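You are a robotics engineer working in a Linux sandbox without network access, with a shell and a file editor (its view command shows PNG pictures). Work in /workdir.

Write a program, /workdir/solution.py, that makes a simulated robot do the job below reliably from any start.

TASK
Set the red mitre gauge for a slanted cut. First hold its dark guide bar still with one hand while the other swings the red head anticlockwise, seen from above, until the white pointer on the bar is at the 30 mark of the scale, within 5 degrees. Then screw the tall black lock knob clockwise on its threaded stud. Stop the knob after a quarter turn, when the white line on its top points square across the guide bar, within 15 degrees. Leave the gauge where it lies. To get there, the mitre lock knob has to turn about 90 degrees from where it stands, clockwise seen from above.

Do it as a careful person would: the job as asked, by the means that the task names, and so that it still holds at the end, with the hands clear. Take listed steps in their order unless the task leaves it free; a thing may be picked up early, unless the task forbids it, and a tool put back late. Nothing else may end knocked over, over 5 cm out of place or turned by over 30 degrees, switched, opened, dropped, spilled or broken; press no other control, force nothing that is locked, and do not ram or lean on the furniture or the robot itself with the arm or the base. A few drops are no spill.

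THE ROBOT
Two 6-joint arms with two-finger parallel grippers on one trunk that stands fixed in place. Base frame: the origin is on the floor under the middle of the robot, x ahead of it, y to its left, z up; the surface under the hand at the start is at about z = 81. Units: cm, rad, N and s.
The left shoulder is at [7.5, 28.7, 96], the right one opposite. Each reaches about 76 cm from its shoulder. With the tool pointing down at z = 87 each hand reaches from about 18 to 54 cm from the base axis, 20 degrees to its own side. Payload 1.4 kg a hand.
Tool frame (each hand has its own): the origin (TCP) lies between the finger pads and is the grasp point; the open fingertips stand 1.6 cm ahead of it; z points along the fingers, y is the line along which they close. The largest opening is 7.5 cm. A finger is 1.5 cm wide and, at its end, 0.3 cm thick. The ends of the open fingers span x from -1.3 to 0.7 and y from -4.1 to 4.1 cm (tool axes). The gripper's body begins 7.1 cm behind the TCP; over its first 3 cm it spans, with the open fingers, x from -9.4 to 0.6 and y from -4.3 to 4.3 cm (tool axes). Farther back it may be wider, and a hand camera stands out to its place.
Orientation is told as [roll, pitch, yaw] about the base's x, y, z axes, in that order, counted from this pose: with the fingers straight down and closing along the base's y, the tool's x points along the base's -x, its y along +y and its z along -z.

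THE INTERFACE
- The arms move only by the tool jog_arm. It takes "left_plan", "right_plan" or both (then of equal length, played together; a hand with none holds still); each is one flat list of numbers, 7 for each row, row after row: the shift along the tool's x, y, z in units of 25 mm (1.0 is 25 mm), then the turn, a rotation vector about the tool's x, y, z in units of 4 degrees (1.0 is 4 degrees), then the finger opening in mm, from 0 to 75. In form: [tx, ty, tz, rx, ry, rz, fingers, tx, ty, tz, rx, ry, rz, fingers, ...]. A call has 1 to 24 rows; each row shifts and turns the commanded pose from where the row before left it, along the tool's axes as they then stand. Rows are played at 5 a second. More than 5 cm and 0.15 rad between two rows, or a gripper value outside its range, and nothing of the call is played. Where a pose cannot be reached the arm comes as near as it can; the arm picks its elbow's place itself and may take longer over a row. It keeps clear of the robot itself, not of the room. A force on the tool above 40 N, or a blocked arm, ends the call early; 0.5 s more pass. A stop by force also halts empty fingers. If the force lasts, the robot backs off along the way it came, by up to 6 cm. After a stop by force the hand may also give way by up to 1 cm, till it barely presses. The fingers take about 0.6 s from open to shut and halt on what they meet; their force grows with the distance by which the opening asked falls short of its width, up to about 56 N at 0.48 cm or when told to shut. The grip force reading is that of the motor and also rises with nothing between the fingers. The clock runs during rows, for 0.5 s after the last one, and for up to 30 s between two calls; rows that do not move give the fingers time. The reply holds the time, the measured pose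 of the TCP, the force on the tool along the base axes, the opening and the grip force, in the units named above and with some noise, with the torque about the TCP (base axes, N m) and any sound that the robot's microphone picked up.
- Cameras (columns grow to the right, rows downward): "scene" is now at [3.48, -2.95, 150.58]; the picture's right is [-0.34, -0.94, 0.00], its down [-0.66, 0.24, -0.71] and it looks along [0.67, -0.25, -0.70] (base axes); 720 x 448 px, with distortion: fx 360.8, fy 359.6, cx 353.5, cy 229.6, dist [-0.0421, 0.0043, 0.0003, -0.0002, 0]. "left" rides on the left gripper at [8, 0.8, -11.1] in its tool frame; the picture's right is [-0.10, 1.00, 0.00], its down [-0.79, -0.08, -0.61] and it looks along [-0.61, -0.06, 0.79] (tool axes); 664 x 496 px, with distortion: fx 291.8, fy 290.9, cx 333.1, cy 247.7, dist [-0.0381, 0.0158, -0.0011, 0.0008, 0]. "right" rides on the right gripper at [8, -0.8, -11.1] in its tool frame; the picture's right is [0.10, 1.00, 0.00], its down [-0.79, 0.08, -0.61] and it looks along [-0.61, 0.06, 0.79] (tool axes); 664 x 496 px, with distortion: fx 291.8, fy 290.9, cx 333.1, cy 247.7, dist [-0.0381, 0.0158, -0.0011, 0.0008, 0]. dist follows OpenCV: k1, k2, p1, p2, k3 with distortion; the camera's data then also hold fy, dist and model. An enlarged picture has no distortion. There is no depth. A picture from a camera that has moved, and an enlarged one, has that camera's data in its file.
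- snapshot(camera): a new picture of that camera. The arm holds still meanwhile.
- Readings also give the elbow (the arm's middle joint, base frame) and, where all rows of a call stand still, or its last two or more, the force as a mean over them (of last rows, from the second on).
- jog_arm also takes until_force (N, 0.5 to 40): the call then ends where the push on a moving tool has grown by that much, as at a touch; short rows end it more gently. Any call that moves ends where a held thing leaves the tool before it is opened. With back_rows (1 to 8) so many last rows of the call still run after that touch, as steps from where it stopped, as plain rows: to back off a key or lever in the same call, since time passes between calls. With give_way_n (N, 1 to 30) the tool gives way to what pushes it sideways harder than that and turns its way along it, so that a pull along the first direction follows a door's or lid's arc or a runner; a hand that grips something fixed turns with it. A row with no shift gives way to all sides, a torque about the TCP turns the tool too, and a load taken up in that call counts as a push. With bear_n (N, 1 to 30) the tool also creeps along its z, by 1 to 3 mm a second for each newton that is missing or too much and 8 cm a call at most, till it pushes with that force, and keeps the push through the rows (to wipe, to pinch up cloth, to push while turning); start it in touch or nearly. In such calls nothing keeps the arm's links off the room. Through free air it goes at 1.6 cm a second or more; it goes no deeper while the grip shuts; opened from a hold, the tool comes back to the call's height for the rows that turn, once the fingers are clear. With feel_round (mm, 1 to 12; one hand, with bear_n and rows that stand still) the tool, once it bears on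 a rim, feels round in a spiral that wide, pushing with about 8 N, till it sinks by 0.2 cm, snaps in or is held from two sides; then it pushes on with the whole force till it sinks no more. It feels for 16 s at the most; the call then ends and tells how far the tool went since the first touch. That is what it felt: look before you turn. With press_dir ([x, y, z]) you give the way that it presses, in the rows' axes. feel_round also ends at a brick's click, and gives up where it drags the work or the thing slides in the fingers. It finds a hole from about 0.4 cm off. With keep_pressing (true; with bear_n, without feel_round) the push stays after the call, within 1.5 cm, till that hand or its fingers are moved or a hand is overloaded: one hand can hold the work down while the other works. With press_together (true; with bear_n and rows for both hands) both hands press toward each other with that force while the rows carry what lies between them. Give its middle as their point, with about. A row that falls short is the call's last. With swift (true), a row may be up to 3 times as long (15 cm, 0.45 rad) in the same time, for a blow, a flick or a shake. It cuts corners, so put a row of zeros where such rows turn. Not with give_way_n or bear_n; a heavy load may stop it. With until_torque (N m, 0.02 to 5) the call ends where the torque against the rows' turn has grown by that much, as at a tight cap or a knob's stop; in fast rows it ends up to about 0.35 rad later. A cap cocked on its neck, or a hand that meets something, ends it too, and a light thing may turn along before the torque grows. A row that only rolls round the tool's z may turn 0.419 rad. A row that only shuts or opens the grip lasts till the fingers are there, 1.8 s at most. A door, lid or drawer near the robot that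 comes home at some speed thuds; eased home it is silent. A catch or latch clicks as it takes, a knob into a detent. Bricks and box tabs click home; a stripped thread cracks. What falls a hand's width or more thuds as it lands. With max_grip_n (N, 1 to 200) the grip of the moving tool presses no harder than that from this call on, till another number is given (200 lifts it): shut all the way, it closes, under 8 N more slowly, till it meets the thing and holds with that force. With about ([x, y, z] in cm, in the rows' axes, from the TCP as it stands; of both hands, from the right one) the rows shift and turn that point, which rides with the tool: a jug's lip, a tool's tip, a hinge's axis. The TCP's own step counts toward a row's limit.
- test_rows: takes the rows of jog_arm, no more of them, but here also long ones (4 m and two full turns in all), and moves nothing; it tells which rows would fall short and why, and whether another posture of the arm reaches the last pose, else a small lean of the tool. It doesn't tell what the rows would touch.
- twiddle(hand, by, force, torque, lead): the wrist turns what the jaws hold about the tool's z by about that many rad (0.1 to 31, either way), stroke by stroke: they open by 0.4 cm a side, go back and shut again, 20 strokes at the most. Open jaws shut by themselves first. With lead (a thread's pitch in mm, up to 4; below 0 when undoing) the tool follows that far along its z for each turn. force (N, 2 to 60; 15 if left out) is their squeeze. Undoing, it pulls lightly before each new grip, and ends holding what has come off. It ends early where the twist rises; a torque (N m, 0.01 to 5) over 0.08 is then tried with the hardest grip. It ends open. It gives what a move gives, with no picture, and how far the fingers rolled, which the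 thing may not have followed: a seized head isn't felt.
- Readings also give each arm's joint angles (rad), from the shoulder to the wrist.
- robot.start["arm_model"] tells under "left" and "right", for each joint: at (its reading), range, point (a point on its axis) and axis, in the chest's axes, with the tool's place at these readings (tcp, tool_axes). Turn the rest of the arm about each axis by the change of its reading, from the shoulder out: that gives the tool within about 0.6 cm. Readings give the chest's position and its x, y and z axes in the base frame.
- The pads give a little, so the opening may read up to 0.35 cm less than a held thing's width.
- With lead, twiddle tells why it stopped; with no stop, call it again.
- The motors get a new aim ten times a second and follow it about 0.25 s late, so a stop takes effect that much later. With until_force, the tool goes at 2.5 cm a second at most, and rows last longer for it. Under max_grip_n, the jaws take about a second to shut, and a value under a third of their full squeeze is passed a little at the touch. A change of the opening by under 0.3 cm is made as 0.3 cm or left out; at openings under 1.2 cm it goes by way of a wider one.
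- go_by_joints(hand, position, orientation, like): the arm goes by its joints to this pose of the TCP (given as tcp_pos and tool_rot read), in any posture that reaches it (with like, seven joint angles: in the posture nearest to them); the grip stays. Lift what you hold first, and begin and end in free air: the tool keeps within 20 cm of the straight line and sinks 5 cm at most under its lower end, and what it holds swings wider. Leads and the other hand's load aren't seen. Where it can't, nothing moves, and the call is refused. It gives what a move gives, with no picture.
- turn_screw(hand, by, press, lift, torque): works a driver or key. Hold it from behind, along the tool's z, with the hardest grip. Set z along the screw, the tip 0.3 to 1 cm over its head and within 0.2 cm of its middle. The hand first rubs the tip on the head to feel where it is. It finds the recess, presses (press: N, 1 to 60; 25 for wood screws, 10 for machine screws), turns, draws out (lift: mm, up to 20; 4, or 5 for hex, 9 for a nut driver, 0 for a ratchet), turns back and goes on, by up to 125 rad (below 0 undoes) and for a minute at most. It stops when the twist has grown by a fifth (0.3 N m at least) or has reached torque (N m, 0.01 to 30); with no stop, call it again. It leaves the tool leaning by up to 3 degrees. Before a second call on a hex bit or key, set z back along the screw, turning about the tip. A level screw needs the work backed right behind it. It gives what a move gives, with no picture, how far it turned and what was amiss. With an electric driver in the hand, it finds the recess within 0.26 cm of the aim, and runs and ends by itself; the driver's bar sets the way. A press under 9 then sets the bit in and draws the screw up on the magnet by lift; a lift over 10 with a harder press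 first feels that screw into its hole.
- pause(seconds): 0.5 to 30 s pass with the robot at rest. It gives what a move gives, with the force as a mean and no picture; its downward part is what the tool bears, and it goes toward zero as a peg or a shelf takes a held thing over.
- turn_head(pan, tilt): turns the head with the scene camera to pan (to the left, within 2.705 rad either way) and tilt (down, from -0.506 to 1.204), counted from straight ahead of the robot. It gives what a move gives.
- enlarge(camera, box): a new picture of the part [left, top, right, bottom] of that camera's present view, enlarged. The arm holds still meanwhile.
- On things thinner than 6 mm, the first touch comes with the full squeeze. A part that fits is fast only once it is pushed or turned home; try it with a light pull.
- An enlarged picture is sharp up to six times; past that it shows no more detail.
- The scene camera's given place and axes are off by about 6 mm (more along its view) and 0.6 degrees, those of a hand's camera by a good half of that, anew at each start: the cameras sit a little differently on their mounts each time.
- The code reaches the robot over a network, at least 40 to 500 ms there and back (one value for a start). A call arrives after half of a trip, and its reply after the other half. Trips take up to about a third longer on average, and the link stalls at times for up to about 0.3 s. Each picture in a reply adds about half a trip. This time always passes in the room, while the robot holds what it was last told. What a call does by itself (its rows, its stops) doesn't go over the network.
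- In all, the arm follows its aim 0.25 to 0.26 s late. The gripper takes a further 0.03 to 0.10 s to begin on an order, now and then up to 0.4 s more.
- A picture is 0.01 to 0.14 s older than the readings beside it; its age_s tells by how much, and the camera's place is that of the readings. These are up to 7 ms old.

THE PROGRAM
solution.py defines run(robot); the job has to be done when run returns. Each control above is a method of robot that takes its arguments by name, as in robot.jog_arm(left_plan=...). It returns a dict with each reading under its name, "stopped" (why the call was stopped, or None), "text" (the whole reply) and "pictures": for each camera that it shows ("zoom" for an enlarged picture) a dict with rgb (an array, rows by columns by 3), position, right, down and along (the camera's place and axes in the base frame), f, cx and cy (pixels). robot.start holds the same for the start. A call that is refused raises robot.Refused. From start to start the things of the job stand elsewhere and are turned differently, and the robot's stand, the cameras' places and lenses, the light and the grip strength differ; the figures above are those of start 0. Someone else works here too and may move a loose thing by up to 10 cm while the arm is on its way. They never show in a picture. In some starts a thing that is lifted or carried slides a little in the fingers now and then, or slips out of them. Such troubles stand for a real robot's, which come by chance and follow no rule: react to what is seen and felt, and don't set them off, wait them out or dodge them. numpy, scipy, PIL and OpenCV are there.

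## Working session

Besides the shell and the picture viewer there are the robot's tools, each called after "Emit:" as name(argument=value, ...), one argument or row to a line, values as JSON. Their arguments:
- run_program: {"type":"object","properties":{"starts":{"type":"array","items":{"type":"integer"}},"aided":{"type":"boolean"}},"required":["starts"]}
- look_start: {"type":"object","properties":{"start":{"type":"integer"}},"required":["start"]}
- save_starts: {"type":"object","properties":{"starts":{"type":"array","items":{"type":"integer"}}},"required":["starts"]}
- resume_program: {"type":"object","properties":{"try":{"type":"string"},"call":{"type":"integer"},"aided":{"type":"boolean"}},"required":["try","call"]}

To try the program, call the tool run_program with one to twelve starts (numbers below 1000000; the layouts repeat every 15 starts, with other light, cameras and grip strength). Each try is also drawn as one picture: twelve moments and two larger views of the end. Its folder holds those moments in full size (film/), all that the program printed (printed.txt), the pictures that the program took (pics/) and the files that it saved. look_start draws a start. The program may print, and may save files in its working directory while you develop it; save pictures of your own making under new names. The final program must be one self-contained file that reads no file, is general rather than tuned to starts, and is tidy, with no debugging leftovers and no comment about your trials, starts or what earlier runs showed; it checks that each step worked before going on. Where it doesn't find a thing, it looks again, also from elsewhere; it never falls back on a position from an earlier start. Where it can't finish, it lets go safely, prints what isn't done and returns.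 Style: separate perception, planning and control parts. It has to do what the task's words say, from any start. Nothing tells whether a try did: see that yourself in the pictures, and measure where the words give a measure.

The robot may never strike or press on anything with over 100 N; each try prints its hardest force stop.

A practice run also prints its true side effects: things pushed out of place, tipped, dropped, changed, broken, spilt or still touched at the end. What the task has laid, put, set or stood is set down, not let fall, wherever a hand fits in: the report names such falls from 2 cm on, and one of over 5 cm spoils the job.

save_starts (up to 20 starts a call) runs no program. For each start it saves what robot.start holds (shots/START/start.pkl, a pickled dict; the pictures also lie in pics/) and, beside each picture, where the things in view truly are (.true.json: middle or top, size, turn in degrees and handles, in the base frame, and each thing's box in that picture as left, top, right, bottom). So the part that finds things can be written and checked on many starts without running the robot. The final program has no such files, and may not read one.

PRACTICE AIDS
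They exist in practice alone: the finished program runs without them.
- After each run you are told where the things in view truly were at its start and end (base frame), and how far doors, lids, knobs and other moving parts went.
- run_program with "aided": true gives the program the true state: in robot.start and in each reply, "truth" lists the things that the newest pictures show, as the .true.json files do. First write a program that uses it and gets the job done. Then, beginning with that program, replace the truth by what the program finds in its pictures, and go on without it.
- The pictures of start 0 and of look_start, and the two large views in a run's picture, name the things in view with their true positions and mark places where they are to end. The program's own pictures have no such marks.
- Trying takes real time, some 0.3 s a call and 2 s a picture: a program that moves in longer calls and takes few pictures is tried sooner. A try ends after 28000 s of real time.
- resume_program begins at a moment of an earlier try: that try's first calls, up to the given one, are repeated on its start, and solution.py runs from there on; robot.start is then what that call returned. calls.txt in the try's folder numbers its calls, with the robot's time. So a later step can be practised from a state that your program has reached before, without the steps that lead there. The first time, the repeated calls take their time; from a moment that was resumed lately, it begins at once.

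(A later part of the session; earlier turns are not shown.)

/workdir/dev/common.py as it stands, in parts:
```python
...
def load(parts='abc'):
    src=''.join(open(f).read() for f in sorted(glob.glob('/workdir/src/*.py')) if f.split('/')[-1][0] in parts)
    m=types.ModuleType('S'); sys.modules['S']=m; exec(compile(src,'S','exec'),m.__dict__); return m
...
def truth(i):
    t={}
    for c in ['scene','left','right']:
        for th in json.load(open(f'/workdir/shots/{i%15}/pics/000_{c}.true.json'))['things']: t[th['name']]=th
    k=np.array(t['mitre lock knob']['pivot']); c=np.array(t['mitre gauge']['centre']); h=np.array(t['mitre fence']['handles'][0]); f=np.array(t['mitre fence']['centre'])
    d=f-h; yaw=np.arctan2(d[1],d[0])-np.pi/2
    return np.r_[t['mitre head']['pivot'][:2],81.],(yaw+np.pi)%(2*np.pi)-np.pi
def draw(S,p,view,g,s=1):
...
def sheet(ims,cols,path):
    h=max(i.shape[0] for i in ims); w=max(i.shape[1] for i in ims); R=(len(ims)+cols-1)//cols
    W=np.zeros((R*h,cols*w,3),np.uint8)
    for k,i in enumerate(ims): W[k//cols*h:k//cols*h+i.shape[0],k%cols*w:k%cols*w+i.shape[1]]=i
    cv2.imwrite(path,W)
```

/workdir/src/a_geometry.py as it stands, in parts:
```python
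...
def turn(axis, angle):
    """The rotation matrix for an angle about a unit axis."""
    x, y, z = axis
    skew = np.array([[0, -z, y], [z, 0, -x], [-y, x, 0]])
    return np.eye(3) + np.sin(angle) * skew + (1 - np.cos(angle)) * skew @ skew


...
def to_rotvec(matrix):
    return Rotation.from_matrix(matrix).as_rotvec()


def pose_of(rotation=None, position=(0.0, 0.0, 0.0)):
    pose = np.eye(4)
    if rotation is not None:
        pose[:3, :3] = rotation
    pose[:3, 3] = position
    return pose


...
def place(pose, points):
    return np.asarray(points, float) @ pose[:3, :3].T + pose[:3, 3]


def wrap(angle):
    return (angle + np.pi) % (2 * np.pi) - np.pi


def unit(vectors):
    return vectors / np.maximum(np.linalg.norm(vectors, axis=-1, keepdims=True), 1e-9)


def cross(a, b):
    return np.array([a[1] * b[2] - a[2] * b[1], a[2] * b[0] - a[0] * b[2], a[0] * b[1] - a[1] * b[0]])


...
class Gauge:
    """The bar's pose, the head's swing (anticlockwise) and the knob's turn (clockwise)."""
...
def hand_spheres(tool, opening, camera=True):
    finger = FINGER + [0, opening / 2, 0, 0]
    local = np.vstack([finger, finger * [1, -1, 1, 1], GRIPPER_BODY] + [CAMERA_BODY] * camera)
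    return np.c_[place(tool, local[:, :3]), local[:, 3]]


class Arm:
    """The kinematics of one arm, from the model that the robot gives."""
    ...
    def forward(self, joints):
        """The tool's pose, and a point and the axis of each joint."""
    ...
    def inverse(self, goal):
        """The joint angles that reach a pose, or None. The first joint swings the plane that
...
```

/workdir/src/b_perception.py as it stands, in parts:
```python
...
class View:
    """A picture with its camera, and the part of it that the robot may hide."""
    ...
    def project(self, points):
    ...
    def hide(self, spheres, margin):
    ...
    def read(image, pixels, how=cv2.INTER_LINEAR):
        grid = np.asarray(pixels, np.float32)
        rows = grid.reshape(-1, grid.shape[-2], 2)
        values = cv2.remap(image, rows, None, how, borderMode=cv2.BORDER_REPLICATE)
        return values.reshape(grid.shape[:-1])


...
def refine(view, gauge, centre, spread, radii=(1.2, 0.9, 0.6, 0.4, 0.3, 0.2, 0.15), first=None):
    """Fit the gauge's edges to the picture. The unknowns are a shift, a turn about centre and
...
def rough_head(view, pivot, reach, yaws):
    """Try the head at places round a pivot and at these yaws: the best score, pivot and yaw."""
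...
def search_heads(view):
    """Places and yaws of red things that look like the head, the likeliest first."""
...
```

Emit:
run_program(
  starts=[1,7,9],
  aided=true,
)

```text
start 1: the program ran to its end; ended at 31 s after 43 calls; force stops 0; side effects: none; picture: runs/005_start1/film.png
truly, at the start (base frame, cm): mitre gauge middle [41.1, 2.7, 81.4], turned 134.0 degrees; mitre head middle [42.9, 0.9, 83.4], turned to 0.0 degrees (shut 0.0, open 45.0); mitre lock knob middle [45.6, -2.0, 87.0], turned to 0.0 degrees (shut 0.0, open 120.0); mitre fence middle [40.6, 3.2, 84.4], slid to 0.0 (shut 0.0, open 5.0); left fence knob middle [40.7, -2.1, 84.8], turned to 120.0 degrees (shut 0.0, open 120.0); right fence knob middle [45.9, 3.0, 84.8], turned to 120.0 degrees (shut 0.0, open 120.0); sharpener crank middle [50.9, -30.0, 89.7], turned to 0.0 degrees (shut 0.0, open 360.0); shavings drawer middle [57.0, -29.5, 82.8], slid to 0.0 (shut 0.0, open 4.0); pencil middle [30.0, 50.0, 81.4], turned -90.0 degrees
truly, at the end (base frame, cm): mitre gauge middle [41.1, 2.7, 81.4], turned 134.0 degrees; mitre head middle [42.9, 0.9, 83.4], turned to 0.0 degrees (shut 0.0, open 45.0); mitre lock knob middle [45.6, -2.0, 87.0], turned to 0.0 degrees (shut 0.0, open 120.0); pencil middle [30.0, 50.0, 81.4], turned -90.0 degrees; sharpener crank middle [50.9, -30.0, 89.7], turned to 0.0 degrees (shut 0.0, open 360.0); short pine board middle [40.0, -60.0, 81.9], turned -88.0 degrees; shavings drawer middle [57.0, -29.5, 82.8], slid to 0.0 (shut 0.0, open 4.0); small white panel middle [63.5, 44.0, 83.4], turned -92.0 degrees; large white panel middle [63.0, 45.0, 81.8], turned -89.0 degrees; steel rod middle [64.0, -43.2, 81.5], turned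 -5.0 degrees; mitre fence middle [40.6, 3.2, 84.4], slid to 0.0 (shut 0.0, open 5.0); left fence knob middle [40.7, -2.1, 84.8], turned to 120.0 degrees (shut 0.0, open 120.0); steel flat bar middle [64.0, -49.0, 81.3], turned 2.0 degrees; right fence knob middle [45.9, 3.0, 84.8], turned to 120.0 degrees (shut 0.0, open 120.0)
truly, parts that move: mitre head turns from 0 (shut) to 45 (open) degrees: 0 at the start, 0 to 0 on the way, 0 at the end; mitre lock knob turns from 0 (shut) to 120 (open) degrees: 0 at the start, 0 to 0 on the way, 0 at the end; mitre fence slides from 0 (shut) to 50 (open) mm: 0 at the start, 0 to 0 on the way, 0 at the end; left fence knob turns from 0 (shut) to 120 (open) degrees: 120 at the start, 120 to 120 on the way, 120 at the end; right fence knob turns from 0 (shut) to 120 (open) degrees: 120 at the start, 120 to 120 on the way, 120 at the end; sharpener crank turns from 0 (shut) to 360 (open) degrees: 0 at the start, 0 to 0 on the way, 0 at the end; shavings drawer slides from 0 (shut) to 40 (open) mm: 0 at the start, 0 to 0 on the way, 0 at the end

start 7: the program ran to its end; ended at 35 s after 43 calls; force stops 0; side effects: none; picture: runs/005_start7/film.png
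truly, at the start (base frame, cm): mitre gauge middle [46.9, 1.3, 81.4], turned 148.0 degrees; mitre head middle [49.1, 0.0, 83.4], turned to 0.0 degrees (shut 0.0, open 45.0); mitre lock knob middle [52.5, -2.1, 87.0], turned to 0.0 degrees (shut 0.0, open 120.0); mitre fence middle [46.3, 1.7, 84.4], slid to 0.0 (shut 0.0, open 5.0); sharpener crank middle [50.9, -30.0, 89.7], turned to 0.0 degrees (shut 0.0, open 360.0); left fence knob middle [47.7, -3.4, 84.8], turned to 120.0 degrees (shut 0.0, open 120.0); right fence knob middle [51.5, 2.7, 84.8], turned to 120.0 degrees (shut 0.0, open 120.0); shavings drawer middle [57.0, -29.5, 82.8], slid to 0.0 (shut 0.0, open 4.0); pencil middle [30.0, 50.0, 81.4], turned -90.0 degrees
truly, at the end (base frame, cm): mitre gauge middle [46.9, 1.3, 81.4], turned 148.0 degrees; mitre head middle [49.1, 0.0, 83.4], turned to 0.0 degrees (shut 0.0, open 45.0); mitre lock knob middle [52.5, -2.1, 87.0], turned to 0.0 degrees (shut 0.0, open 120.0); pencil middle [30.0, 50.0, 81.4], turned -90.0 degrees; sharpener crank middle [50.9, -30.0, 89.7], turned to 0.0 degrees (shut 0.0, open 360.0); short pine board middle [40.0, -60.0, 81.9], turned -88.0 degrees; shavings drawer middle [57.0, -29.5, 82.8], slid to 0.0 (shut 0.0, open 4.0); small white panel middle [63.5, 44.0, 83.4], turned -92.0 degrees; large white panel middle [63.0, 45.0, 81.8], turned -89.0 degrees; steel rod middle [64.0, -43.2, 81.5], turned -5.0 degrees; steel flat bar middle [64.0, -49.0, 81.3], turned 2.0 degrees; left fence knob middle [47.7, -3.4, 84.8], turned to 120.0 degrees (shut 0.0, open 120.0); mitre fence middle [46.3, 1.7, 84.4], slid to 0.0 (shut 0.0, open 5.0)
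truly, parts that move: mitre head turns from 0 (shut) to 45 (open) degrees: 0 at the start, 0 to 0 on the way, 0 at the end; mitre lock knob turns from 0 (shut) to 120 (open) degrees: 0 at the start, 0 to 0 on the way, 0 at the end; mitre fence slides from 0 (shut) to 50 (open) mm: 0 at the start, 0 to 0 on the way, 0 at the end; sharpener crank turns from 0 (shut) to 360 (open) degrees: 0 at the start, 0 to 0 on the way, 0 at the end; left fence knob turns from 0 (shut) to 120 (open) degrees: 120 at the start, 120 to 120 on the way, 120 at the end; right fence knob turns from 0 (shut) to 120 (open) degrees: 120 at the start, 120 to 120 on the way, 120 at the end; shavings drawer slides from 0 (shut) to 40 (open) mm: 0 at the start, 0 to 0 on the way, 0 at the end

start 9: the program ran to its end; ended at 41 s after 43 calls; force stops 0; side effects: none; picture: runs/005_start9/film.png
truly, at the start (base frame, cm): mitre gauge middle [41.3, -2.2, 81.4], turned 149.0 degrees; mitre head middle [43.6, -3.5, 83.4], turned to 0.0 degrees (shut 0.0, open 45.0); mitre lock knob middle [46.9, -5.5, 87.0], turned to 0.0 degrees (shut 0.0, open 120.0); mitre fence middle [40.7, -1.8, 84.4], slid to 0.0 (shut 0.0, open 5.0); left fence knob middle [42.2, -6.9, 84.8], turned to 120.0 degrees (shut 0.0, open 120.0); right fence knob middle [45.9, -0.7, 84.8], turned to 120.0 degrees (shut 0.0, open 120.0); sharpener crank middle [55.9, -35.0, 89.7], turned to 0.0 degrees (shut 0.0, open 360.0); shavings drawer middle [62.0, -34.5, 82.8], slid to 0.0 (shut 0.0, open 4.0)
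truly, at the end (base frame, cm): mitre gauge middle [41.3, -2.2, 81.4], turned 149.0 degrees; mitre head middle [43.6, -3.5, 83.4], turned to 0.0 degrees (shut 0.0, open 45.0); mitre lock knob middle [46.9, -5.5, 87.0], turned to 0.0 degrees (shut 0.0, open 120.0); pencil middle [35.0, 45.0, 81.4], turned -90.0 degrees; sharpener crank middle [55.9, -35.0, 89.7], turned to 0.0 degrees (shut 0.0, open 360.0); short pine board middle [45.0, -65.0, 81.9], turned -88.0 degrees; left fence knob middle [42.2, -6.9, 84.8], turned to 120.0 degrees (shut 0.0, open 120.0); shavings drawer middle [62.0, -34.5, 82.8], slid to 0.0 (shut 0.0, open 4.0); mitre fence middle [40.7, -1.8, 84.4], slid to 0.0 (shut 0.0, open 5.0); small white panel middle [68.5, 39.0, 83.4], turned -92.0 degrees; large white panel middle [68.0, 40.0, 81.8], turned -89.0 degrees; right fence knob middle [45.9, -0.7, 84.8], turned to 120.0 degrees (shut 0.0, open 120.0)
truly, parts that move: mitre head turns from 0 (shut) to 45 (open) degrees: 0 at the start, 0 to 0 on the way, 0 at the end; mitre lock knob turns from 0 (shut) to 120 (open) degrees: 0 at the start, 0 to 0 on the way, 0 at the end; mitre fence slides from 0 (shut) to 50 (open) mm: 0 at the start, 0 to 0 on the way, 0 at the end; left fence knob turns from 0 (shut) to 120 (open) degrees: 120 at the start, 120 to 120 on the way, 120 at the end; right fence knob turns from 0 (shut) to 120 (open) degrees: 120 at the start, 120 to 120 on the way, 120 at the end; sharpener crank turns from 0 (shut) to 360 (open) degrees: 0 at the start, 0 to 0 on the way, 0 at the end; shavings drawer slides from 0 (shut) to 40 (open) mm: 0 at the start, 0 to 0 on the way, 0 at the end
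```

```bash
cd /workdir; cat > dev/t3.py <<'E'
from common import *
S=load('ab')
out={};ims=[]
for st in (1,7,9):
    s,log=pickle.load(open(f'/workdir/runs/005_start{st}/cal.pkl','rb'))
    pv,yaw=truth(st); G=S.Gauge(S.pose_of(S.turn(S.UP,yaw),pv))
    arms={h:S.Arm(s,h) for h in S.HANDS}
    v=S.View(log[0][1]['pictures']['scene']); H=S.search_heads(v)
    g=S.Gauge(S.pose_of(S.turn(S.UP,H[0][2]),H[0][1])); v=S.View(log[1][1]['pictures']['zoom']); f=S.refine(v,g,g.pivot,[5,5,.8,.01,.01,.3,.3])
    print('scene',st,[round(float(h[0]),2) for h in H],f.gauge.pivot-pv,np.degrees([S.wrap(f.gauge.yaw-yaw),f.gauge.swing]),f.matched,f.share)
    for h,r in log[2:]:
        p=r['pictures'][h]; v=S.View(p)
        tool=S.pose_of(S.Rotation.from_euler('xyz',r[h+'_tool_rot']).as_matrix()@S.FINGERS_DOWN,r[h+'_tcp_pos'])
        q=np.array(r[h+'_joint angles'])[S.Arm.MOVING]
        v.hide(S.hand_spheres(tool,7.5,False)[:-4],0.3)
        sc,p2,y2=S.rough_head(v,pv,4.2,yaw+np.arange(-8,9,2)*S.DEG)
        f=S.refine(v,G,pv,[3,3,2,.1,.1,.1,.001],first=np.r_[p2-pv,0,0,y2-yaw,0])
        E=G.pose@np.linalg.inv(f.gauge.pose); true=E@tool
        dt=true[:3,3]-tool[:3,3]; dr=S.to_rotvec(E[:3,:3])
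        T,P,A=arms[h].forward(q); J=np.vstack([np.cross(A,T[:3,3]-P).T,A.T])
        dq=np.linalg.solve(J,np.r_[dt,dr])
        print(h[0],q,'dt',dt,'dr',np.degrees(dr).round(1),'dq',np.degrees(dq).round(1),f.matched,round(f.share,2),round(float(sc),2))
        out.setdefault((st,h),[]).append((q,J,dt,dr,tool,f.share,f.covariance))
        if f.share<0.72: ims.append(draw(S,p,v,f.gauge))
pickle.dump(out,open('/workdir/dev/cal_out.pkl','wb'))
if ims: sheet(ims[:9],3,'/workdir/dev/a.png')
E
cd dev; python3 t3.py
```

```text
scene 1 [0.9] [0.29 0.32 0.5 ] [ 0.19 -0.01] 499 0.8739054290718039Traceback (most recent call last):
  File "/workdir/dev/t3.py", line 13, in <module>
    tool=S.pose_of(S.Rotation.from_euler('xyz',r[h+'_tool_rot']).as_matrix()@S.FINGERS_DOWN,r[h+'_tcp_pos'])
                                               ~^^^^^^^^^^^^^^^
KeyError: 'left_tool_rot'
```

```bash
cd /workdir; python3 - <<'E'
s=open('dev/t3.py').read()
a=s.index("        tool=S.pose_of(S.Rot"); b=s.index("        v.hide")
s=s[:a]+'''        def campose(p): return S.pose_of(S.Rotation.from_matrix(np.array([p['right'],p['down'],p['along']]).T).as_matrix(),p['position'])
        t0=S.pose_of(S.Rotation.from_euler('xyz',s[h+'_tool_rot']).as_matrix()@S.FINGERS_DOWN,s[h+'_tcp_pos'])
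        tool=campose(p)@np.linalg.inv(campose(s['pictures'][h]))@t0
        q=arms[h].inverse(tool)
'''+s[b:]
s=s.replace("    pv,yaw=","    if st==1: print(log[3][1].keys(),log[3][1]['text'])\n    pv,yaw=")
open('dev/t3.py','w').write(s)
E
cd dev; python3 t3.py
```

```text
dict_keys(['stopped', 'text', 'taken', 'truth', 'pictures']) taken
scene 1 [0.9] [0.29 0.32 0.5 ] [ 0.19 -0.01] 499 0.8739054290718039
l [ 0.67  0.42  1.35  1.03  1.51 -0.44] dt [-0.13  0.74 -0.18] dr [ 0.4  2.1 -3.5] dq [-1.3  0.5 -0.6  2.3 -2.6 -4.2] 381 0.8 0.83
l [0.95 0.26 1.6  0.94 2.03 0.82] dt [-0.79  0.68 -0.52] dr [ 2.   3.1 -3.1] dq [-0.5 -0.1  0.4  1.7 -2.5 -3.2] 394 0.76 0.68
l [0.46 0.49 1.19 1.21 1.32 0.28] dt [-0.3   0.66  0.25] dr [-0.6  1.8 -3. ] dq [-1.2  1.1 -2.2  3.4 -2.4 -3.8] 379 0.82 0.88
l [ 0.47  0.37  1.41  1.04  1.25 -0.43] dt [-0.11  0.82 -0.07] dr [-0.5  1.2 -3. ] dq [-1.5  0.5 -0.7  2.3 -2.4 -4.2] 422 0.8 0.8
l [0.61 0.64 0.99 1.37 1.64 1.34] dt [-0.46  0.31 -0.07] dr [-1.2  3.  -3.1] dq [-1.1  1.  -1.3  1.8 -3.2 -3.8] 410 0.89 0.83
l [0.45 0.21 1.68 0.87 1.37 1.15] dt [-0.58  0.06  0.06] dr [-0.1  1.6 -3.2] dq [-0.4  1.  -1.6  2.6 -2.1 -3.1] 389 0.87 0.87
l [ 0.85  0.39  1.39  1.12  1.71 -1.52] dt [ 0.56  0.73 -0.47] dr [-0.6  3.  -3.3] dq [-2.6 -0.1  0.2  0.7 -3.9 -5.2] 379 0.85 0.81
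l [ 0.86  0.64  0.99  1.33  1.8  -0.45] dt [ 0.26  1.   -0.22] dr [ 0.7  3.5 -3.1] dq [-1.9  0.4 -0.7  2.1 -3.1 -4.6] 341 0.81 0.86
l [ 0.9   0.68  0.93  1.37  1.88 -0.22] dt [ 0.1   0.96 -0.17] dr [ 1.1  3.9 -3.2] dq [-1.6  0.5 -0.9  2.3 -3.1 -4.5] 396 0.85 0.91
r [0.74 0.48 1.21 1.13 1.67 0.38] dt [-0.77 -0.51 -0.44] dr [-0.8  4.5 -2.7] dq [-0.7  2.  -2.5  4.7 -1.7  2.7] 366 0.85 0.74
r [ 0.73  0.62  1.02  1.29  1.5  -1.  ] dt [-0.35 -1.95 -0.34] dr [-0.7  5.1 -2.9] dq [-2.6  1.1 -1.8  4.9 -2.8  0.9] 401 0.78 0.83
r [ 0.89  0.65  1.02  1.37  1.73 -1.76] dt [ 0.12 -1.84 -0.81] dr [-2.   2.9 -3.6] dq [-1.8  1.2 -0.8  3.3 -0.8  2. ] 414 0.81 0.97
r [0.81 0.31 1.51 0.99 1.84 1.46] dt [-0.23 -0.24 -0.39] dr [-0.3  4.4 -2.8] dq [-0.9  2.5 -3.4  4.9 -2.2  2.8] 429 0.79 0.76
r [ 0.75  0.48  1.21  1.14  1.63 -0.18] dt [-0.92 -0.97 -0.8 ] dr [-0.8  3.9 -3.1] dq [-0.9  0.4  0.7  2.5 -1.2  2.7] 423 0.85 0.75
r [0.32 0.52 1.29 1.18 1.12 1.35] dt [0.34 0.13 0.37] dr [-0.4  4.7 -3.2] dq [-0.2  3.  -5.2  5.3 -0.6  3.5] 424 0.85 0.94
r [0.26 0.67 1.13 1.33 1.02 1.47] dt [0.45 0.26 0.6 ] dr [-0.8  3.9 -3.3] dq [ 0.1  2.4 -5.2  4.7 -0.2  3.9] 453 0.81 0.97
r [0.86 0.63 0.97 1.36 1.88 0.86] dt [-0.43 -0.37 -0.71] dr [-0.9  4.  -3.1] dq [-0.8  3.  -3.6  4.8 -1.9  2.8] 395 0.85 0.7
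r [0.61 0.61 1.03 1.23 1.47 0.17] dt [-0.71 -0.6  -0.2 ] dr [-1.1  4.9 -3. ] dq [-0.9  2.6 -3.9  5.7 -1.3  2.6] 402 0.87 0.75
scene 7 [0.9] [ 0.48  0.73 -0.29] [ 0.56 -0.11] 505 0.8360927152317881
l [ 0.6   0.68  0.94  1.18  1.49 -0.51] dt [-0.08  0.12  0.4 ] dr [ 0.2 -0.3  0.7] dq [ 0.1 -0.4 -0.1  0.4  0.5  0.6] 408 0.87 0.83
l [0.84 0.43 1.38 0.93 1.99 0.71] dt [-0.81 -0.05  0.34] dr [-0.3 -0.8  0.9] dq [ 1.1 -1.6  1.7 -0.1  1.2  1.9] 406 0.77 0.71
l [ 0.42  0.62  1.02  1.18  1.23 -0.48] dt [0.07 0.46 0.41] dr [ 0.4 -0.4  0.9] dq [-0.4 -0.6 -0.   0.3  0.6  0.4] 436 0.84 0.83
l [0.41 0.45 1.36 0.96 1.34 1.1 ] dt [-0.42  0.17  0.24] dr [-0.2 -0.2  0.5] dq [ 0.  -1.5  1.7 -0.6  0.1  0.6] 343 0.88 0.85
l [ 0.75  0.62  1.05  1.23  1.68 -1.61] dt [-0.07 -0.03  0.27] dr [-1.1 -1.   1. ] dq [ 0.2 -1.4  2.  -1.9  0.2  1.2] 375 0.83 0.82
l [ 0.74  0.53  1.27  1.08  1.67 -1.95] dt [-0.22 -0.18  0.31] dr [-1.5 -1.   0.8] dq [ 0.3 -1.6  2.1 -2.2 -0.1  1.2] 432 0.88 0.85
l [0.81 0.76 0.79 1.31 1.9  0.05] dt [-0.26  0.19  0.5 ] dr [-0.4 -0.4  0.8] dq [ 0.1 -1.1  0.8  0.1  0.3  0.9] 438 0.89 0.87
l [ 0.64  0.5   1.18  1.1   1.55 -0.94] dt [0.01 0.   0.4 ] dr [-0.2 -0.5  0.9] dq [ 0.1 -0.4 -0.2 -0.   0.5  0.9] 363 0.82 0.81
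l [0.68 0.63 0.94 1.25 1.75 0.63] dt [-0.47  0.37  0.52] dr [-0.8 -0.3  0.6] dq [-0.1 -2.5  3.  -1.1 -0.2  0.6] 403 0.83 0.85
r [0.76 0.29 1.57 0.76 1.8  0.08] dt [-0.66  0.04  0.35] dr [ 0.9 -0.2 -0.5] dq [ 0.5 -1.6  1.4 -0.3  0.1  1.3] 355 0.81 0.81
r [ 0.79  0.53  1.15  1.11  1.79 -0.82] dt [-0.18  0.14  0.33] dr [ 0.5 -0.1 -0.9] dq [ 0.3 -0.  -0.8  0.6  0.2  1.2] 483 0.88 0.86
r [ 0.48  0.36  1.48  0.81  1.32 -0.54] dt [-0.31 -0.35  0.36] dr [ 0.6 -0.5 -1. ] dq [-0.2 -1.8  2.  -1.1  0.2  0.9] 386 0.85 0.81
r [0.45 0.77 0.74 1.38 1.4  0.91] dt [-0.22  0.27  0.38] dr [-0.   0.1 -0.8] dq [ 0.4 -0.3 -0.4  0.5  0.3  1.3] 356 0.79 0.92
r [ 0.42  0.6   1.06  1.22  1.18 -1.36] dt [-0.08 -0.29  0.5 ] dr [ 0.4 -0.6 -0.6] dq [-0.3 -1.4  1.2 -0.7 -0.1  0.4] 410 0.77 0.83
r [ 0.48  0.39  1.41  0.92  1.28 -0.94] dt [ 0.19 -0.3   0.67] dr [ 0.1  0.7 -0.3] dq [-0.6  0.6 -2.5  2.5 -0.5 -0.1] 391 0.77 0.82
r [ 0.68  0.27  1.59  0.85  1.59 -1.73] dt [ 0.17 -0.15  0.92] dr [ 1.1  1.2 -0.2] dq [-0.9  0.2 -2.8  2.8 -1.8  0. ] 442 0.81 0.92
r [ 0.39  0.71  0.84  1.31  1.2  -0.34] dt [-0.21 -0.21  0.37] dr [ 0.2 -0.5 -1. ] dq [-0.1 -2.   2.6 -1.5  0.3  0.9] 413 0.88 0.8
r [0.33 0.36 1.54 0.85 1.22 1.46] dt [-0.37  0.23  0.53] dr [-0.2  0.1 -0.7] dq [ 0.6 -1.   0.2  0.6  0.6  1.2] 380 0.85 0.89
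scene 9 [0.94] [ 1.69 -0.73 -0.92] [0.44 0.06] 479 0.8447971781305115
l [ 0.74  0.57  1.13  1.11  1.53 -0.38] dt [-0.84 -1.04  0.85] dr [-4.5 -1.2  5.4] dq [ 1.  -4.   5.  -5.1 -0.2  6.8] 359 0.83 0.66
l [0.99 0.42 1.38 1.01 2.04 0.87] dt [-1.18 -1.79  0.96] dr [-6.1 -2.5  5.5] dq [ 2.6 -2.   1.4 -1.7  1.5  9.1] 375 0.75 0.6
l [0.55 0.63 0.96 1.27 1.34 0.37] dt [ 0.02 -0.84  0.94] dr [-2.5 -1.5  6.1] dq [ 0.5 -3.9  4.8 -5.1  0.5  6.9] 334 0.84 0.86
l [ 0.56  0.47  1.26  1.05  1.28 -0.35] dt [-0.43 -0.61  1.02] dr [-3.1 -0.9  5.7] dq [ 0.4 -4.   4.5 -4.9  0.2  6.8] 402 0.82 0.75
l [0.55 0.31 1.57 0.86 1.4  1.23] dt [ 0.02 -0.68  1.29] dr [-3.1 -1.   5.4] dq [ 0.7 -3.1  2.7 -3.1  0.4  6.6] 330 0.84 0.81
l [ 0.91  0.57  1.12  1.22  1.73 -1.46] dt [-1.14 -0.5   0.41] dr [-6.3 -1.8  5.7] dq [ 1.1 -5.2  7.5 -7.3 -0.9  7.3] 351 0.8 0.75
l [ 0.9   0.48  1.34  1.08  1.71 -1.8 ] dt [-1.07 -0.37  0.68] dr [-6.3 -1.   5.5] dq [ 1.  -4.4  5.5 -5.7 -1.4  7.1] 429 0.83 0.75
l [0.52 0.62 1.02 1.22 1.26 0.08] dt [-0.28 -0.76  0.93] dr [-2.3 -1.1  5.6] dq [ 0.5 -4.2  5.3 -5.2  0.3  6.6] 422 0.85 0.82
l [ 0.47  0.78  0.76  1.42  1.11 -0.6 ] dt [-0.56 -0.62  0.66] dr [-1.6 -1.1  5.5] dq [ 0.6 -7.1 11.4 -9.1  0.2  6.9] 296 0.7 0.73
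r [0.7  0.18 1.66 0.94 1.8  1.36] dt [ 0.84 -0.35 -0.17] dr [ 0.6  0.7 -4.7] dq [-1.   1.2 -1.2  1.   0.5  3.8] 421 0.86 0.84
r [ 0.66  0.37  1.35  1.09  1.6  -0.26] dt [ 0.04  0.57 -0.62] dr [-1.2  0.8 -4.7] dq [ 1.   2.5 -2.3  1.3  2.2  5.2] 383 0.84 0.83
r [0.21 0.5  1.31 1.23 1.1  1.23] dt [ 0.84  0.15 -0.6 ] dr [-2.3  3.4 -4.1] dq [ 0.4  2.8 -3.5  2.3  2.   4.8] 393 0.83 0.88
r [0.15 0.68 1.11 1.41 1.02 1.34] dt [ 0.98 -0.04 -0.83] dr [-2.   4.5 -3.4] dq [-0.   4.4 -5.6  3.9  1.1  4. ] 421 0.83 0.92
r [0.78 0.48 1.19 1.25 1.85 0.77] dt [ 0.61  0.1  -0.45] dr [ 0.4  0.1 -4.4] dq [-0.6  1.6 -1.5  0.7  0.5  3.9] 366 0.8 0.86
r [0.52 0.52 1.17 1.2  1.45 0.07] dt [ 0.27  0.47 -0.46] dr [-1.5  1.5 -4.6] dq [ 0.5  2.7 -3.2  1.9  1.7  4.9] 348 0.86 0.74
r [0.79 0.07 1.84 0.73 1.82 0.11] dt [ 0.35  0.18 -0.57] dr [ 0.7  0.9 -4.3] dq [-0.3  1.8 -1.   0.3  1.   4.2] 355 0.8 0.78
r [ 0.83  0.28  1.51  1.02  1.81 -0.78] dt [ 0.02  0.12 -0.68] dr [-0.6  0.6 -4.7] dq [ 0.3  2.5 -2.   1.4  1.6  4.9] 473 0.87 0.86
r [0.74 0.41 1.27 1.22 1.83 1.13] dt [ 0.75 -0.06 -0.3 ] dr [ 0.3  0.3 -4.5] dq [-0.7  1.6 -1.7  1.1  0.5  3.9] 427 0.87 0.88
```

```bash
cd /workdir; cat > dev/t4.py <<'E'
from common import *
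S=load('ab')
out=pickle.load(open('/workdir/dev/cal_out.pkl','rb'))
def sk(v): return np.array([[0,-v[2],v[1]],[v[2],0,-v[0]],[-v[1],v[0],0]])
for k,L in out.items():
    A=[];b=[]
    W=np.diag([1/.15]*3+[1/.007]*3)
    for q,J,dt,dr,tool,sh,cov in L:
        R=tool[:3,:3]; c=R@[8,0,-11.1]
        A.append(W@np.block([[J[:3],R,sk(c)@R],[J[3:],np.zeros((3,3)),R]])); b.append(W@np.r_[dt,dr])
    A=np.vstack(A);b=np.concatenate(b); Pr=np.diag([1/.05]*6+[1/.5]*3+[1/.006]*3)
    x=np.linalg.lstsq(np.vstack([A,Pr]),np.r_[b,np.zeros(12)],rcond=None)[0]
    r=((A@x-b).reshape(-1,6)@np.linalg.inv(W)); 
    print(k,'dq',np.degrees(x[:6]).round(1),'mount',x[6:9],np.degrees(x[9:]),'rms',r[:,:3].std(0),np.degrees(r[:,3:].std(0)))
ims=[]
for st in (1,7,9,4):
    for h,sy in (('left',.8),('right',-.8)):
        s=pickle.load(open(f'/workdir/shots/{st}/start.pkl','rb')); p=s['pictures'][h]; v=S.View(p)
        t0=S.pose_of(S.Rotation.from_euler('xyz',s[h+'_tool_rot']).as_matrix()@S.FINGERS_DOWN,s[h+'_tcp_pos'])
        im=cv2.resize((255*(p['rgb'][:,:,::-1]/255)**.7).astype(np.uint8),None,fx=2,fy=2,interpolation=cv2.INTER_CUBIC)
        for y in (-3.75,3.75):
            for z in np.arange(1.5,-6,-1):
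                u=v.project(S.place(t0,[0.7,y,z])); cv2.circle(im,(int(2*u[0]+1),int(2*u[1]+1)),2,(0,255,0),-1)
        ims.append(im[360:800,200:1120])
sheet(ims,2,'/workdir/dev/a.png')
E
cd dev; python3 t4.py
```

```text
(1, 'left') dq [-1.5  1.2 -1.3  1.9 -3.  -4.1] mount [ 0.43 -0.06 -0.26] [-0.2   0.08  0.06] rms [0.15 0.11 0.11] [0.49 0.22 0.16]
(1, 'right') dq [-1.4  2.4 -3.5  4.9 -1.4  2.2] mount [0.57 0.34 0.06] [-0.2   0.07 -0.  ] rms [0.17 0.18 0.18] [0.52 0.63 0.15]
(7, 'left') dq [ 0.2 -0.9  1.9 -1.6  0.1  0.9] mount [ 0.06  0.21 -0.58] [-0.37  0.2  -0.03] rms [0.11 0.15 0.12] [0.34 0.25 0.14]
(7, 'right') dq [ 0.3  0.3 -0.3 -0.3  0.1  1. ] mount [ 0.38 -0.08 -0.67] [ 0.14 -0.31  0.02] rms [0.14 0.08 0.16] [0.24 0.55 0.24]
(9, 'left') dq [ 0.8 -2.4  5.1 -6.3 -0.3  6.8] mount [ 0.1  -0.3  -1.17] [-0.71 -0.62 -0.07] rms [0.22 0.2  0.22] [0.28 0.24 0.2 ]
(9, 'right') dq [-0.1  1.2 -1.4  1.6  1.2  4.5] mount [-0.34  0.26  0.39] [0.14 0.15 0.04] rms [0.15 0.18 0.12] [0.51 0.33 0.14]
```

View /workdir/dev/a.png

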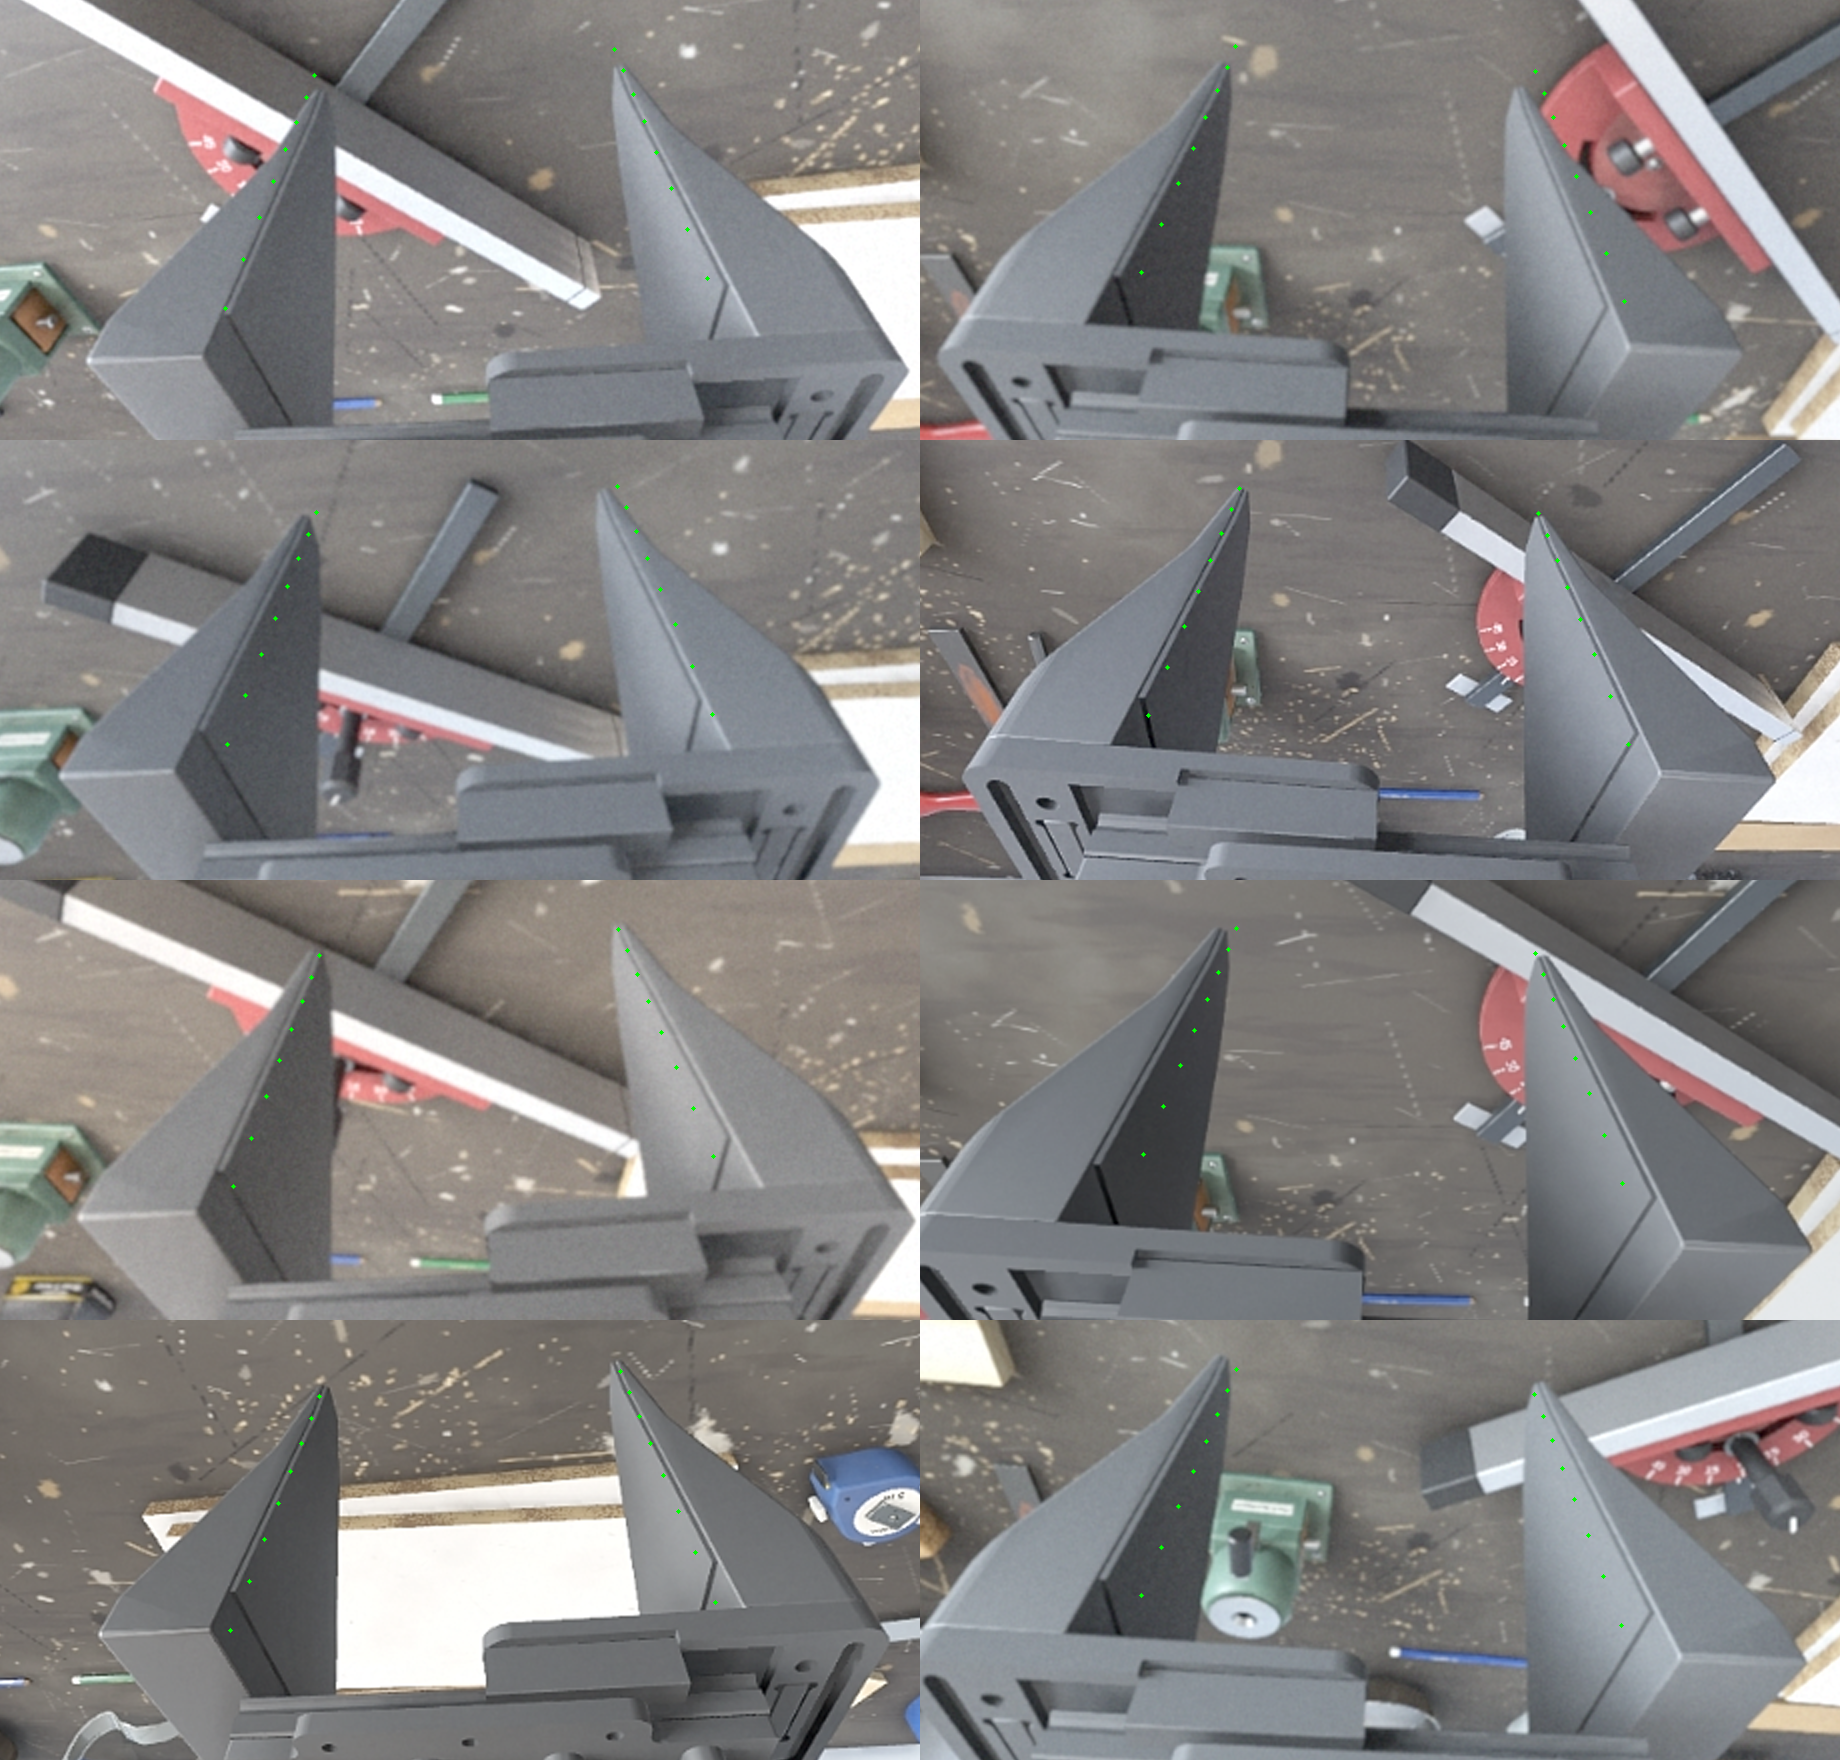

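```bash
cd /workdir; cat > dev/t5.py <<'E'
from common import *
from scipy.optimize import least_squares
S=load('ab')
def get(st,h):
    s=pickle.load(open(f'/workdir/shots/{st}/start.pkl','rb')); p=s['pictures'][h]; v=S.View(p)
    return p,v,S.pose_of(S.Rotation.from_euler('xyz',s[h+'_tool_rot']).as_matrix()@S.FINGERS_DOWN,s[h+'_tcp_pos'])
p,v,T=get(4,'left')
px=lambda X,Y:np.array([(X+200)/2-.5,(Y-1320+360)/2-.5])
def res(x):
    o=x[:3]; zb=x[3]
    pr=lambda q:v.project(S.place(T,np.array(q)-o))
    return np.r_[pr([.62,-3.85,1.5])-px(324,1386),pr([.62,3.85,1.5])-px(616,1361),pr([.65,-3.8,zb])-px(232,1590),pr([.65,3.8,zb])-px(713,1560)]
r=least_squares(res,[0,0,0,-5]); print(r.x,r.fun); o=r.x[:3]
def bp(X,Y,ax,val):
    f=lambda a:v.project(S.place(T,np.insert(a,ax,val)-o))-px(X,Y)
    return np.insert(least_squares(f,[0,0]).x,ax,val)
for q in [(283,1450),(200,1535),(143,1585),(103,1632),(210,1633),(667,1425),(760,1490),(822,1535),(850,1580),(752,1605)]: print('outer',bp(*q,0,.62))
for q in [(330,1392),(337,1425),(338,1540),(338,1660),(285,1695)]: print('inner',bp(*q,1,-3.75))
for q in [(611,1368),(612,1400),(624,1510),(637,1610),(700,1610)]: print('inner',bp(*q,1,3.75))
E
cd dev; python3 t5.py
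```

```text
[-0.25 -0.01 -0.36 -5.23] [-3.29 -1.08  3.24 -1.68  2.16  0.83 -2.08  0.91]
outer [ 0.62 -4.03 -1.29]
outer [ 0.62 -4.98 -3.8 ]
outer [ 0.62 -5.57 -4.94]
outer [ 0.62 -5.82 -5.89]
outer [ 0.62 -3.99 -6.01]
outer [ 0.62  4.15 -1.48]
outer [ 0.62  5.2  -3.65]
outer [ 0.62  5.74 -4.82]
outer [ 0.62  5.71 -5.75]
outer [ 0.62  4.16 -6.07]
inner [ 0.07 -3.75  1.99]
inner [-0.88 -3.75  1.8 ]
inner [-2.86 -3.75 -0.67]
inner [-4.65 -3.75 -3.09]
inner [-2.13 -3.75 -5.48]
inner [-0.09  3.75  2.26]
inner [-0.88  3.75  1.92]
inner [-2.9   3.75 -0.25]
inner [-4.39  3.75 -2.3 ]
inner [-0.31  3.75 -5.42]
```

Emit:
save_starts(
  starts=[15,16,17,18,19,20,21,22,23,24,25,26,27,28,29,30,31,32,33,34],
)

```text
shots/15: start.pkl, pics/000_scene.true.json, pics/000_right.true.json, pics/000_left.true.json
shots/16: start.pkl, pics/000_scene.true.json, pics/000_right.true.json, pics/000_left.true.json
shots/17: start.pkl, pics/000_scene.true.json, pics/000_right.true.json, pics/000_left.true.json
shots/18: start.pkl, pics/000_scene.true.json, pics/000_right.true.json, pics/000_left.true.json
shots/19: start.pkl, pics/000_scene.true.json, pics/000_right.true.json, pics/000_left.true.json
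shots/20: start.pkl, pics/000_scene.true.json, pics/000_right.true.json, pics/000_left.true.json
shots/21: start.pkl, pics/000_scene.true.json, pics/000_right.true.json, pics/000_left.true.json
shots/22: start.pkl, pics/000_scene.true.json, pics/000_right.true.json, pics/000_left.true.json
shots/23: start.pkl, pics/000_scene.true.json, pics/000_right.true.json, pics/000_left.true.json
shots/24: start.pkl, pics/000_scene.true.json, pics/000_right.true.json, pics/000_left.true.json
shots/25: start.pkl, pics/000_scene.true.json, pics/000_right.true.json, pics/000_left.true.json
shots/26: start.pkl, pics/000_scene.true.json, pics/000_right.true.json, pics/000_left.true.json
shots/27: start.pkl, pics/000_scene.true.json, pics/000_right.true.json, pics/000_left.true.json
shots/28: start.pkl, pics/000_scene.true.json, pics/000_right.true.json, pics/000_left.true.json
shots/29: start.pkl, pics/000_scene.true.json, pics/000_right.true.json, pics/000_left.true.json
shots/30: start.pkl, pics/000_scene.true.json, pics/000_right.true.json, pics/000_left.true.json
shots/31: start.pkl, pics/000_scene.true.json, pics/000_right.true.json, pics/000_left.true.json
shots/32: start.pkl, pics/000_scene.true.json, pics/000_right.true.json, pics/000_left.true.json
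shots/33: start.pkl, pics/000_scene.true.json, pics/000_right.true.json, pics/000_left.true.json
shots/34: start.pkl, pics/000_scene.true.json, pics/000_right.true.json, pics/000_left.true.json
```

```bash
cd /workdir; cat > dev/t6.py <<'E'
from common import *
from scipy.optimize import least_squares
S=load('ab')
def get(st,h):
    s=pickle.load(open(f'/workdir/shots/{st}/start.pkl','rb')); p=s['pictures'][h]; v=S.View(p)
    return p,v,S.pose_of(S.Rotation.from_euler('xyz',s[h+'_tool_rot']).as_matrix()@S.FINGERS_DOWN,s[h+'_tcp_pos'])
D=[get(st,h) for st in range(35) for h in S.HANDS]
V=np.array([(0.62,3.85,1.3),(0.62,4.1,-1.35),(0.62,5.1,-3.7),(0.62,5.65,-4.9),(-0.6,3.65,1.4),(-4.5,3.8,-2.7),(0.65,3.75,-1),(0.65,3.9,-5.2),(-1.5,3.9,-5.3),(0.62,5.6,-5.8),(0.62,4.2,-5.9)])
E=[(0,1,14),(1,2,14),(2,3,6),(4,5,24),(6,7,10),(7,8,8),(9,10,8)]
def pts(V):
    P=np.vstack([V[a]+(V[b]-V[a])*((np.arange(n)+.5)/n)[:,None] for a,b,n in E]); T=np.vstack([np.tile(S.unit(V[b]-V[a]),(n,1)) for a,b,n in E])
    return np.vstack([P,P*[1,-1,1]]),np.vstack([T,T*[1,-1,1]])
def geo(v,T,V,o):
    P,Dr=pts(V); u=v.project(S.place(T,P-o)); a=S.unit(v.project(S.place(T,P+.1*Dr-o))-u); return u,np.c_[-a[:,1],a[:,0]]
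def resp(v,u,n):
    a=np.stack([n[...,1],-n[...,0]],-1)
    def g(im): return sum(v.read(im,u+1.2*n+k*a)-v.read(im,u-1.2*n+k*a) for k in(-2,0,2))/3
    return np.hypot(g(v.light)/.12,g(v.blueness)/.035)
def search(v,T,V):
    P,_=pts(V); o=np.zeros(3); _,n=geo(v,T,V,o)
    for half,step in((1.05,.15),(.2,.04)):
        g=np.arange(-half,half+1e-6,step); O=o+np.stack(np.meshgrid(g,g,g),-1).reshape(-1,3)
        r=resp(v,v.project(S.place(T,P[None]-O[:,None])),n[None]); sc=(r/(1+r)).mean(1)-.02*(O**2).sum(1)
        o=O[sc.argmax()]
    return o,sc.max()
for it in range(3):
    R=[search(v,T,V) for p,v,T in D]; O=np.array([r[0] for r in R]); print('mean',O.mean(0),'sd',O.std(0),'score',np.mean([r[1] for r in R]),np.min([r[1] for r in R]))
    if it==2: break
    obs=[]
    for (p,v,T),o in zip(D,O):
        u,n=geo(v,T,V,o); t=np.linspace(-3,3,25); r=resp(v,u[:,None]+t[None,:,None]*n[:,None],n[:,None]); k=r.argmax(1)
        obs.append((u+t[k][:,None]*n,n,np.clip(r.max(1),0,1)*(k>0)*(k<24)))
    V0=V.copy(); N=len(D)
    def res(x):
        Vv=x[:V.size].reshape(-1,3); Oo=x[V.size:].reshape(-1,3); P,_=pts(Vv)
        return np.concatenate([(((v.project(S.place(T,P-o))-u)*n).sum(1)*w) for (p,v,T),o,(u,n,w) in zip(D,Oo,obs)]+[(Vv-V0).ravel()*3,Oo.mean(0)*300])
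    r=least_squares(res,np.r_[V.ravel(),O.ravel()],loss='soft_l1',max_nfev=6); V=r.x[:V.size].reshape(-1,3); print(V.round(2).tolist())
for st in (1,7,9): print(st,O[2*st],O[2*st+1])
ims=[]
for i in np.argsort([r[1] for r in R])[:6]:
    p,v,T=D[i]; im=cv2.resize((255*(p['rgb'][:,:,::-1]/255)**.7).astype(np.uint8),None,fx=2,fy=2,interpolation=cv2.INTER_CUBIC)
    for u in geo(v,T,V,O[i])[0]: cv2.circle(im,(int(2*u[0]+1),int(2*u[1]+1)),1,(0,255,0),-1)
    ims.append(im[360:800,200:1120])
sheet(ims,2,'/workdir/dev/a.png')
E
cd dev; time python3 t6.py
```

```text
mean [-0.45  0.04  0.3 ] sd [0.26 0.18 0.36] score 0.5432407457304276 0.4887005905342102
[[0.63, 3.7, 1.39], [0.42, 4.28, -1.14], [0.46, 5.22, -3.51], [0.46, 5.82, -4.95], [-0.38, 3.52, 1.34], [-4.41, 3.73, -3.07], [0.65, 3.73, -0.94], [0.81, 3.85, -5.38], [-1.66, 3.98, -5.29], [0.75, 5.65, -5.89], [0.74, 4.23, -6.05]]
mean [-0.47  0.05  0.36] sd [0.27 0.18 0.36] score 0.5859886038428714 0.5444277959823608
[[0.8, 3.75, 1.29], [0.44, 4.57, -1.17], [0.51, 5.42, -3.42], [0.57, 6.0, -4.99], [-0.37, 3.67, 1.47], [-4.59, 3.93, -3.03], [0.71, 3.91, -0.88], [0.79, 4.1, -5.53], [-1.62, 4.16, -5.48], [1.11, 5.71, -6.31], [0.79, 4.29, -6.36]]
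mean [-0.08  0.04 -0.01] sd [0.28 0.17 0.38] score 0.6089860210327148 0.5657933905677796
1 [ 0.45 -0.04 -0.26] [ 0.53  0.3  -0.34]
7 [ 0.07  0.37 -0.41] [ 0.15 -0.04 -0.44]
9 [-0.11  0.   -0.3 ] [-0.41  0.11  0.49]
real	0m38.730s
user	0m42.465s
sys	0m3.035s
```

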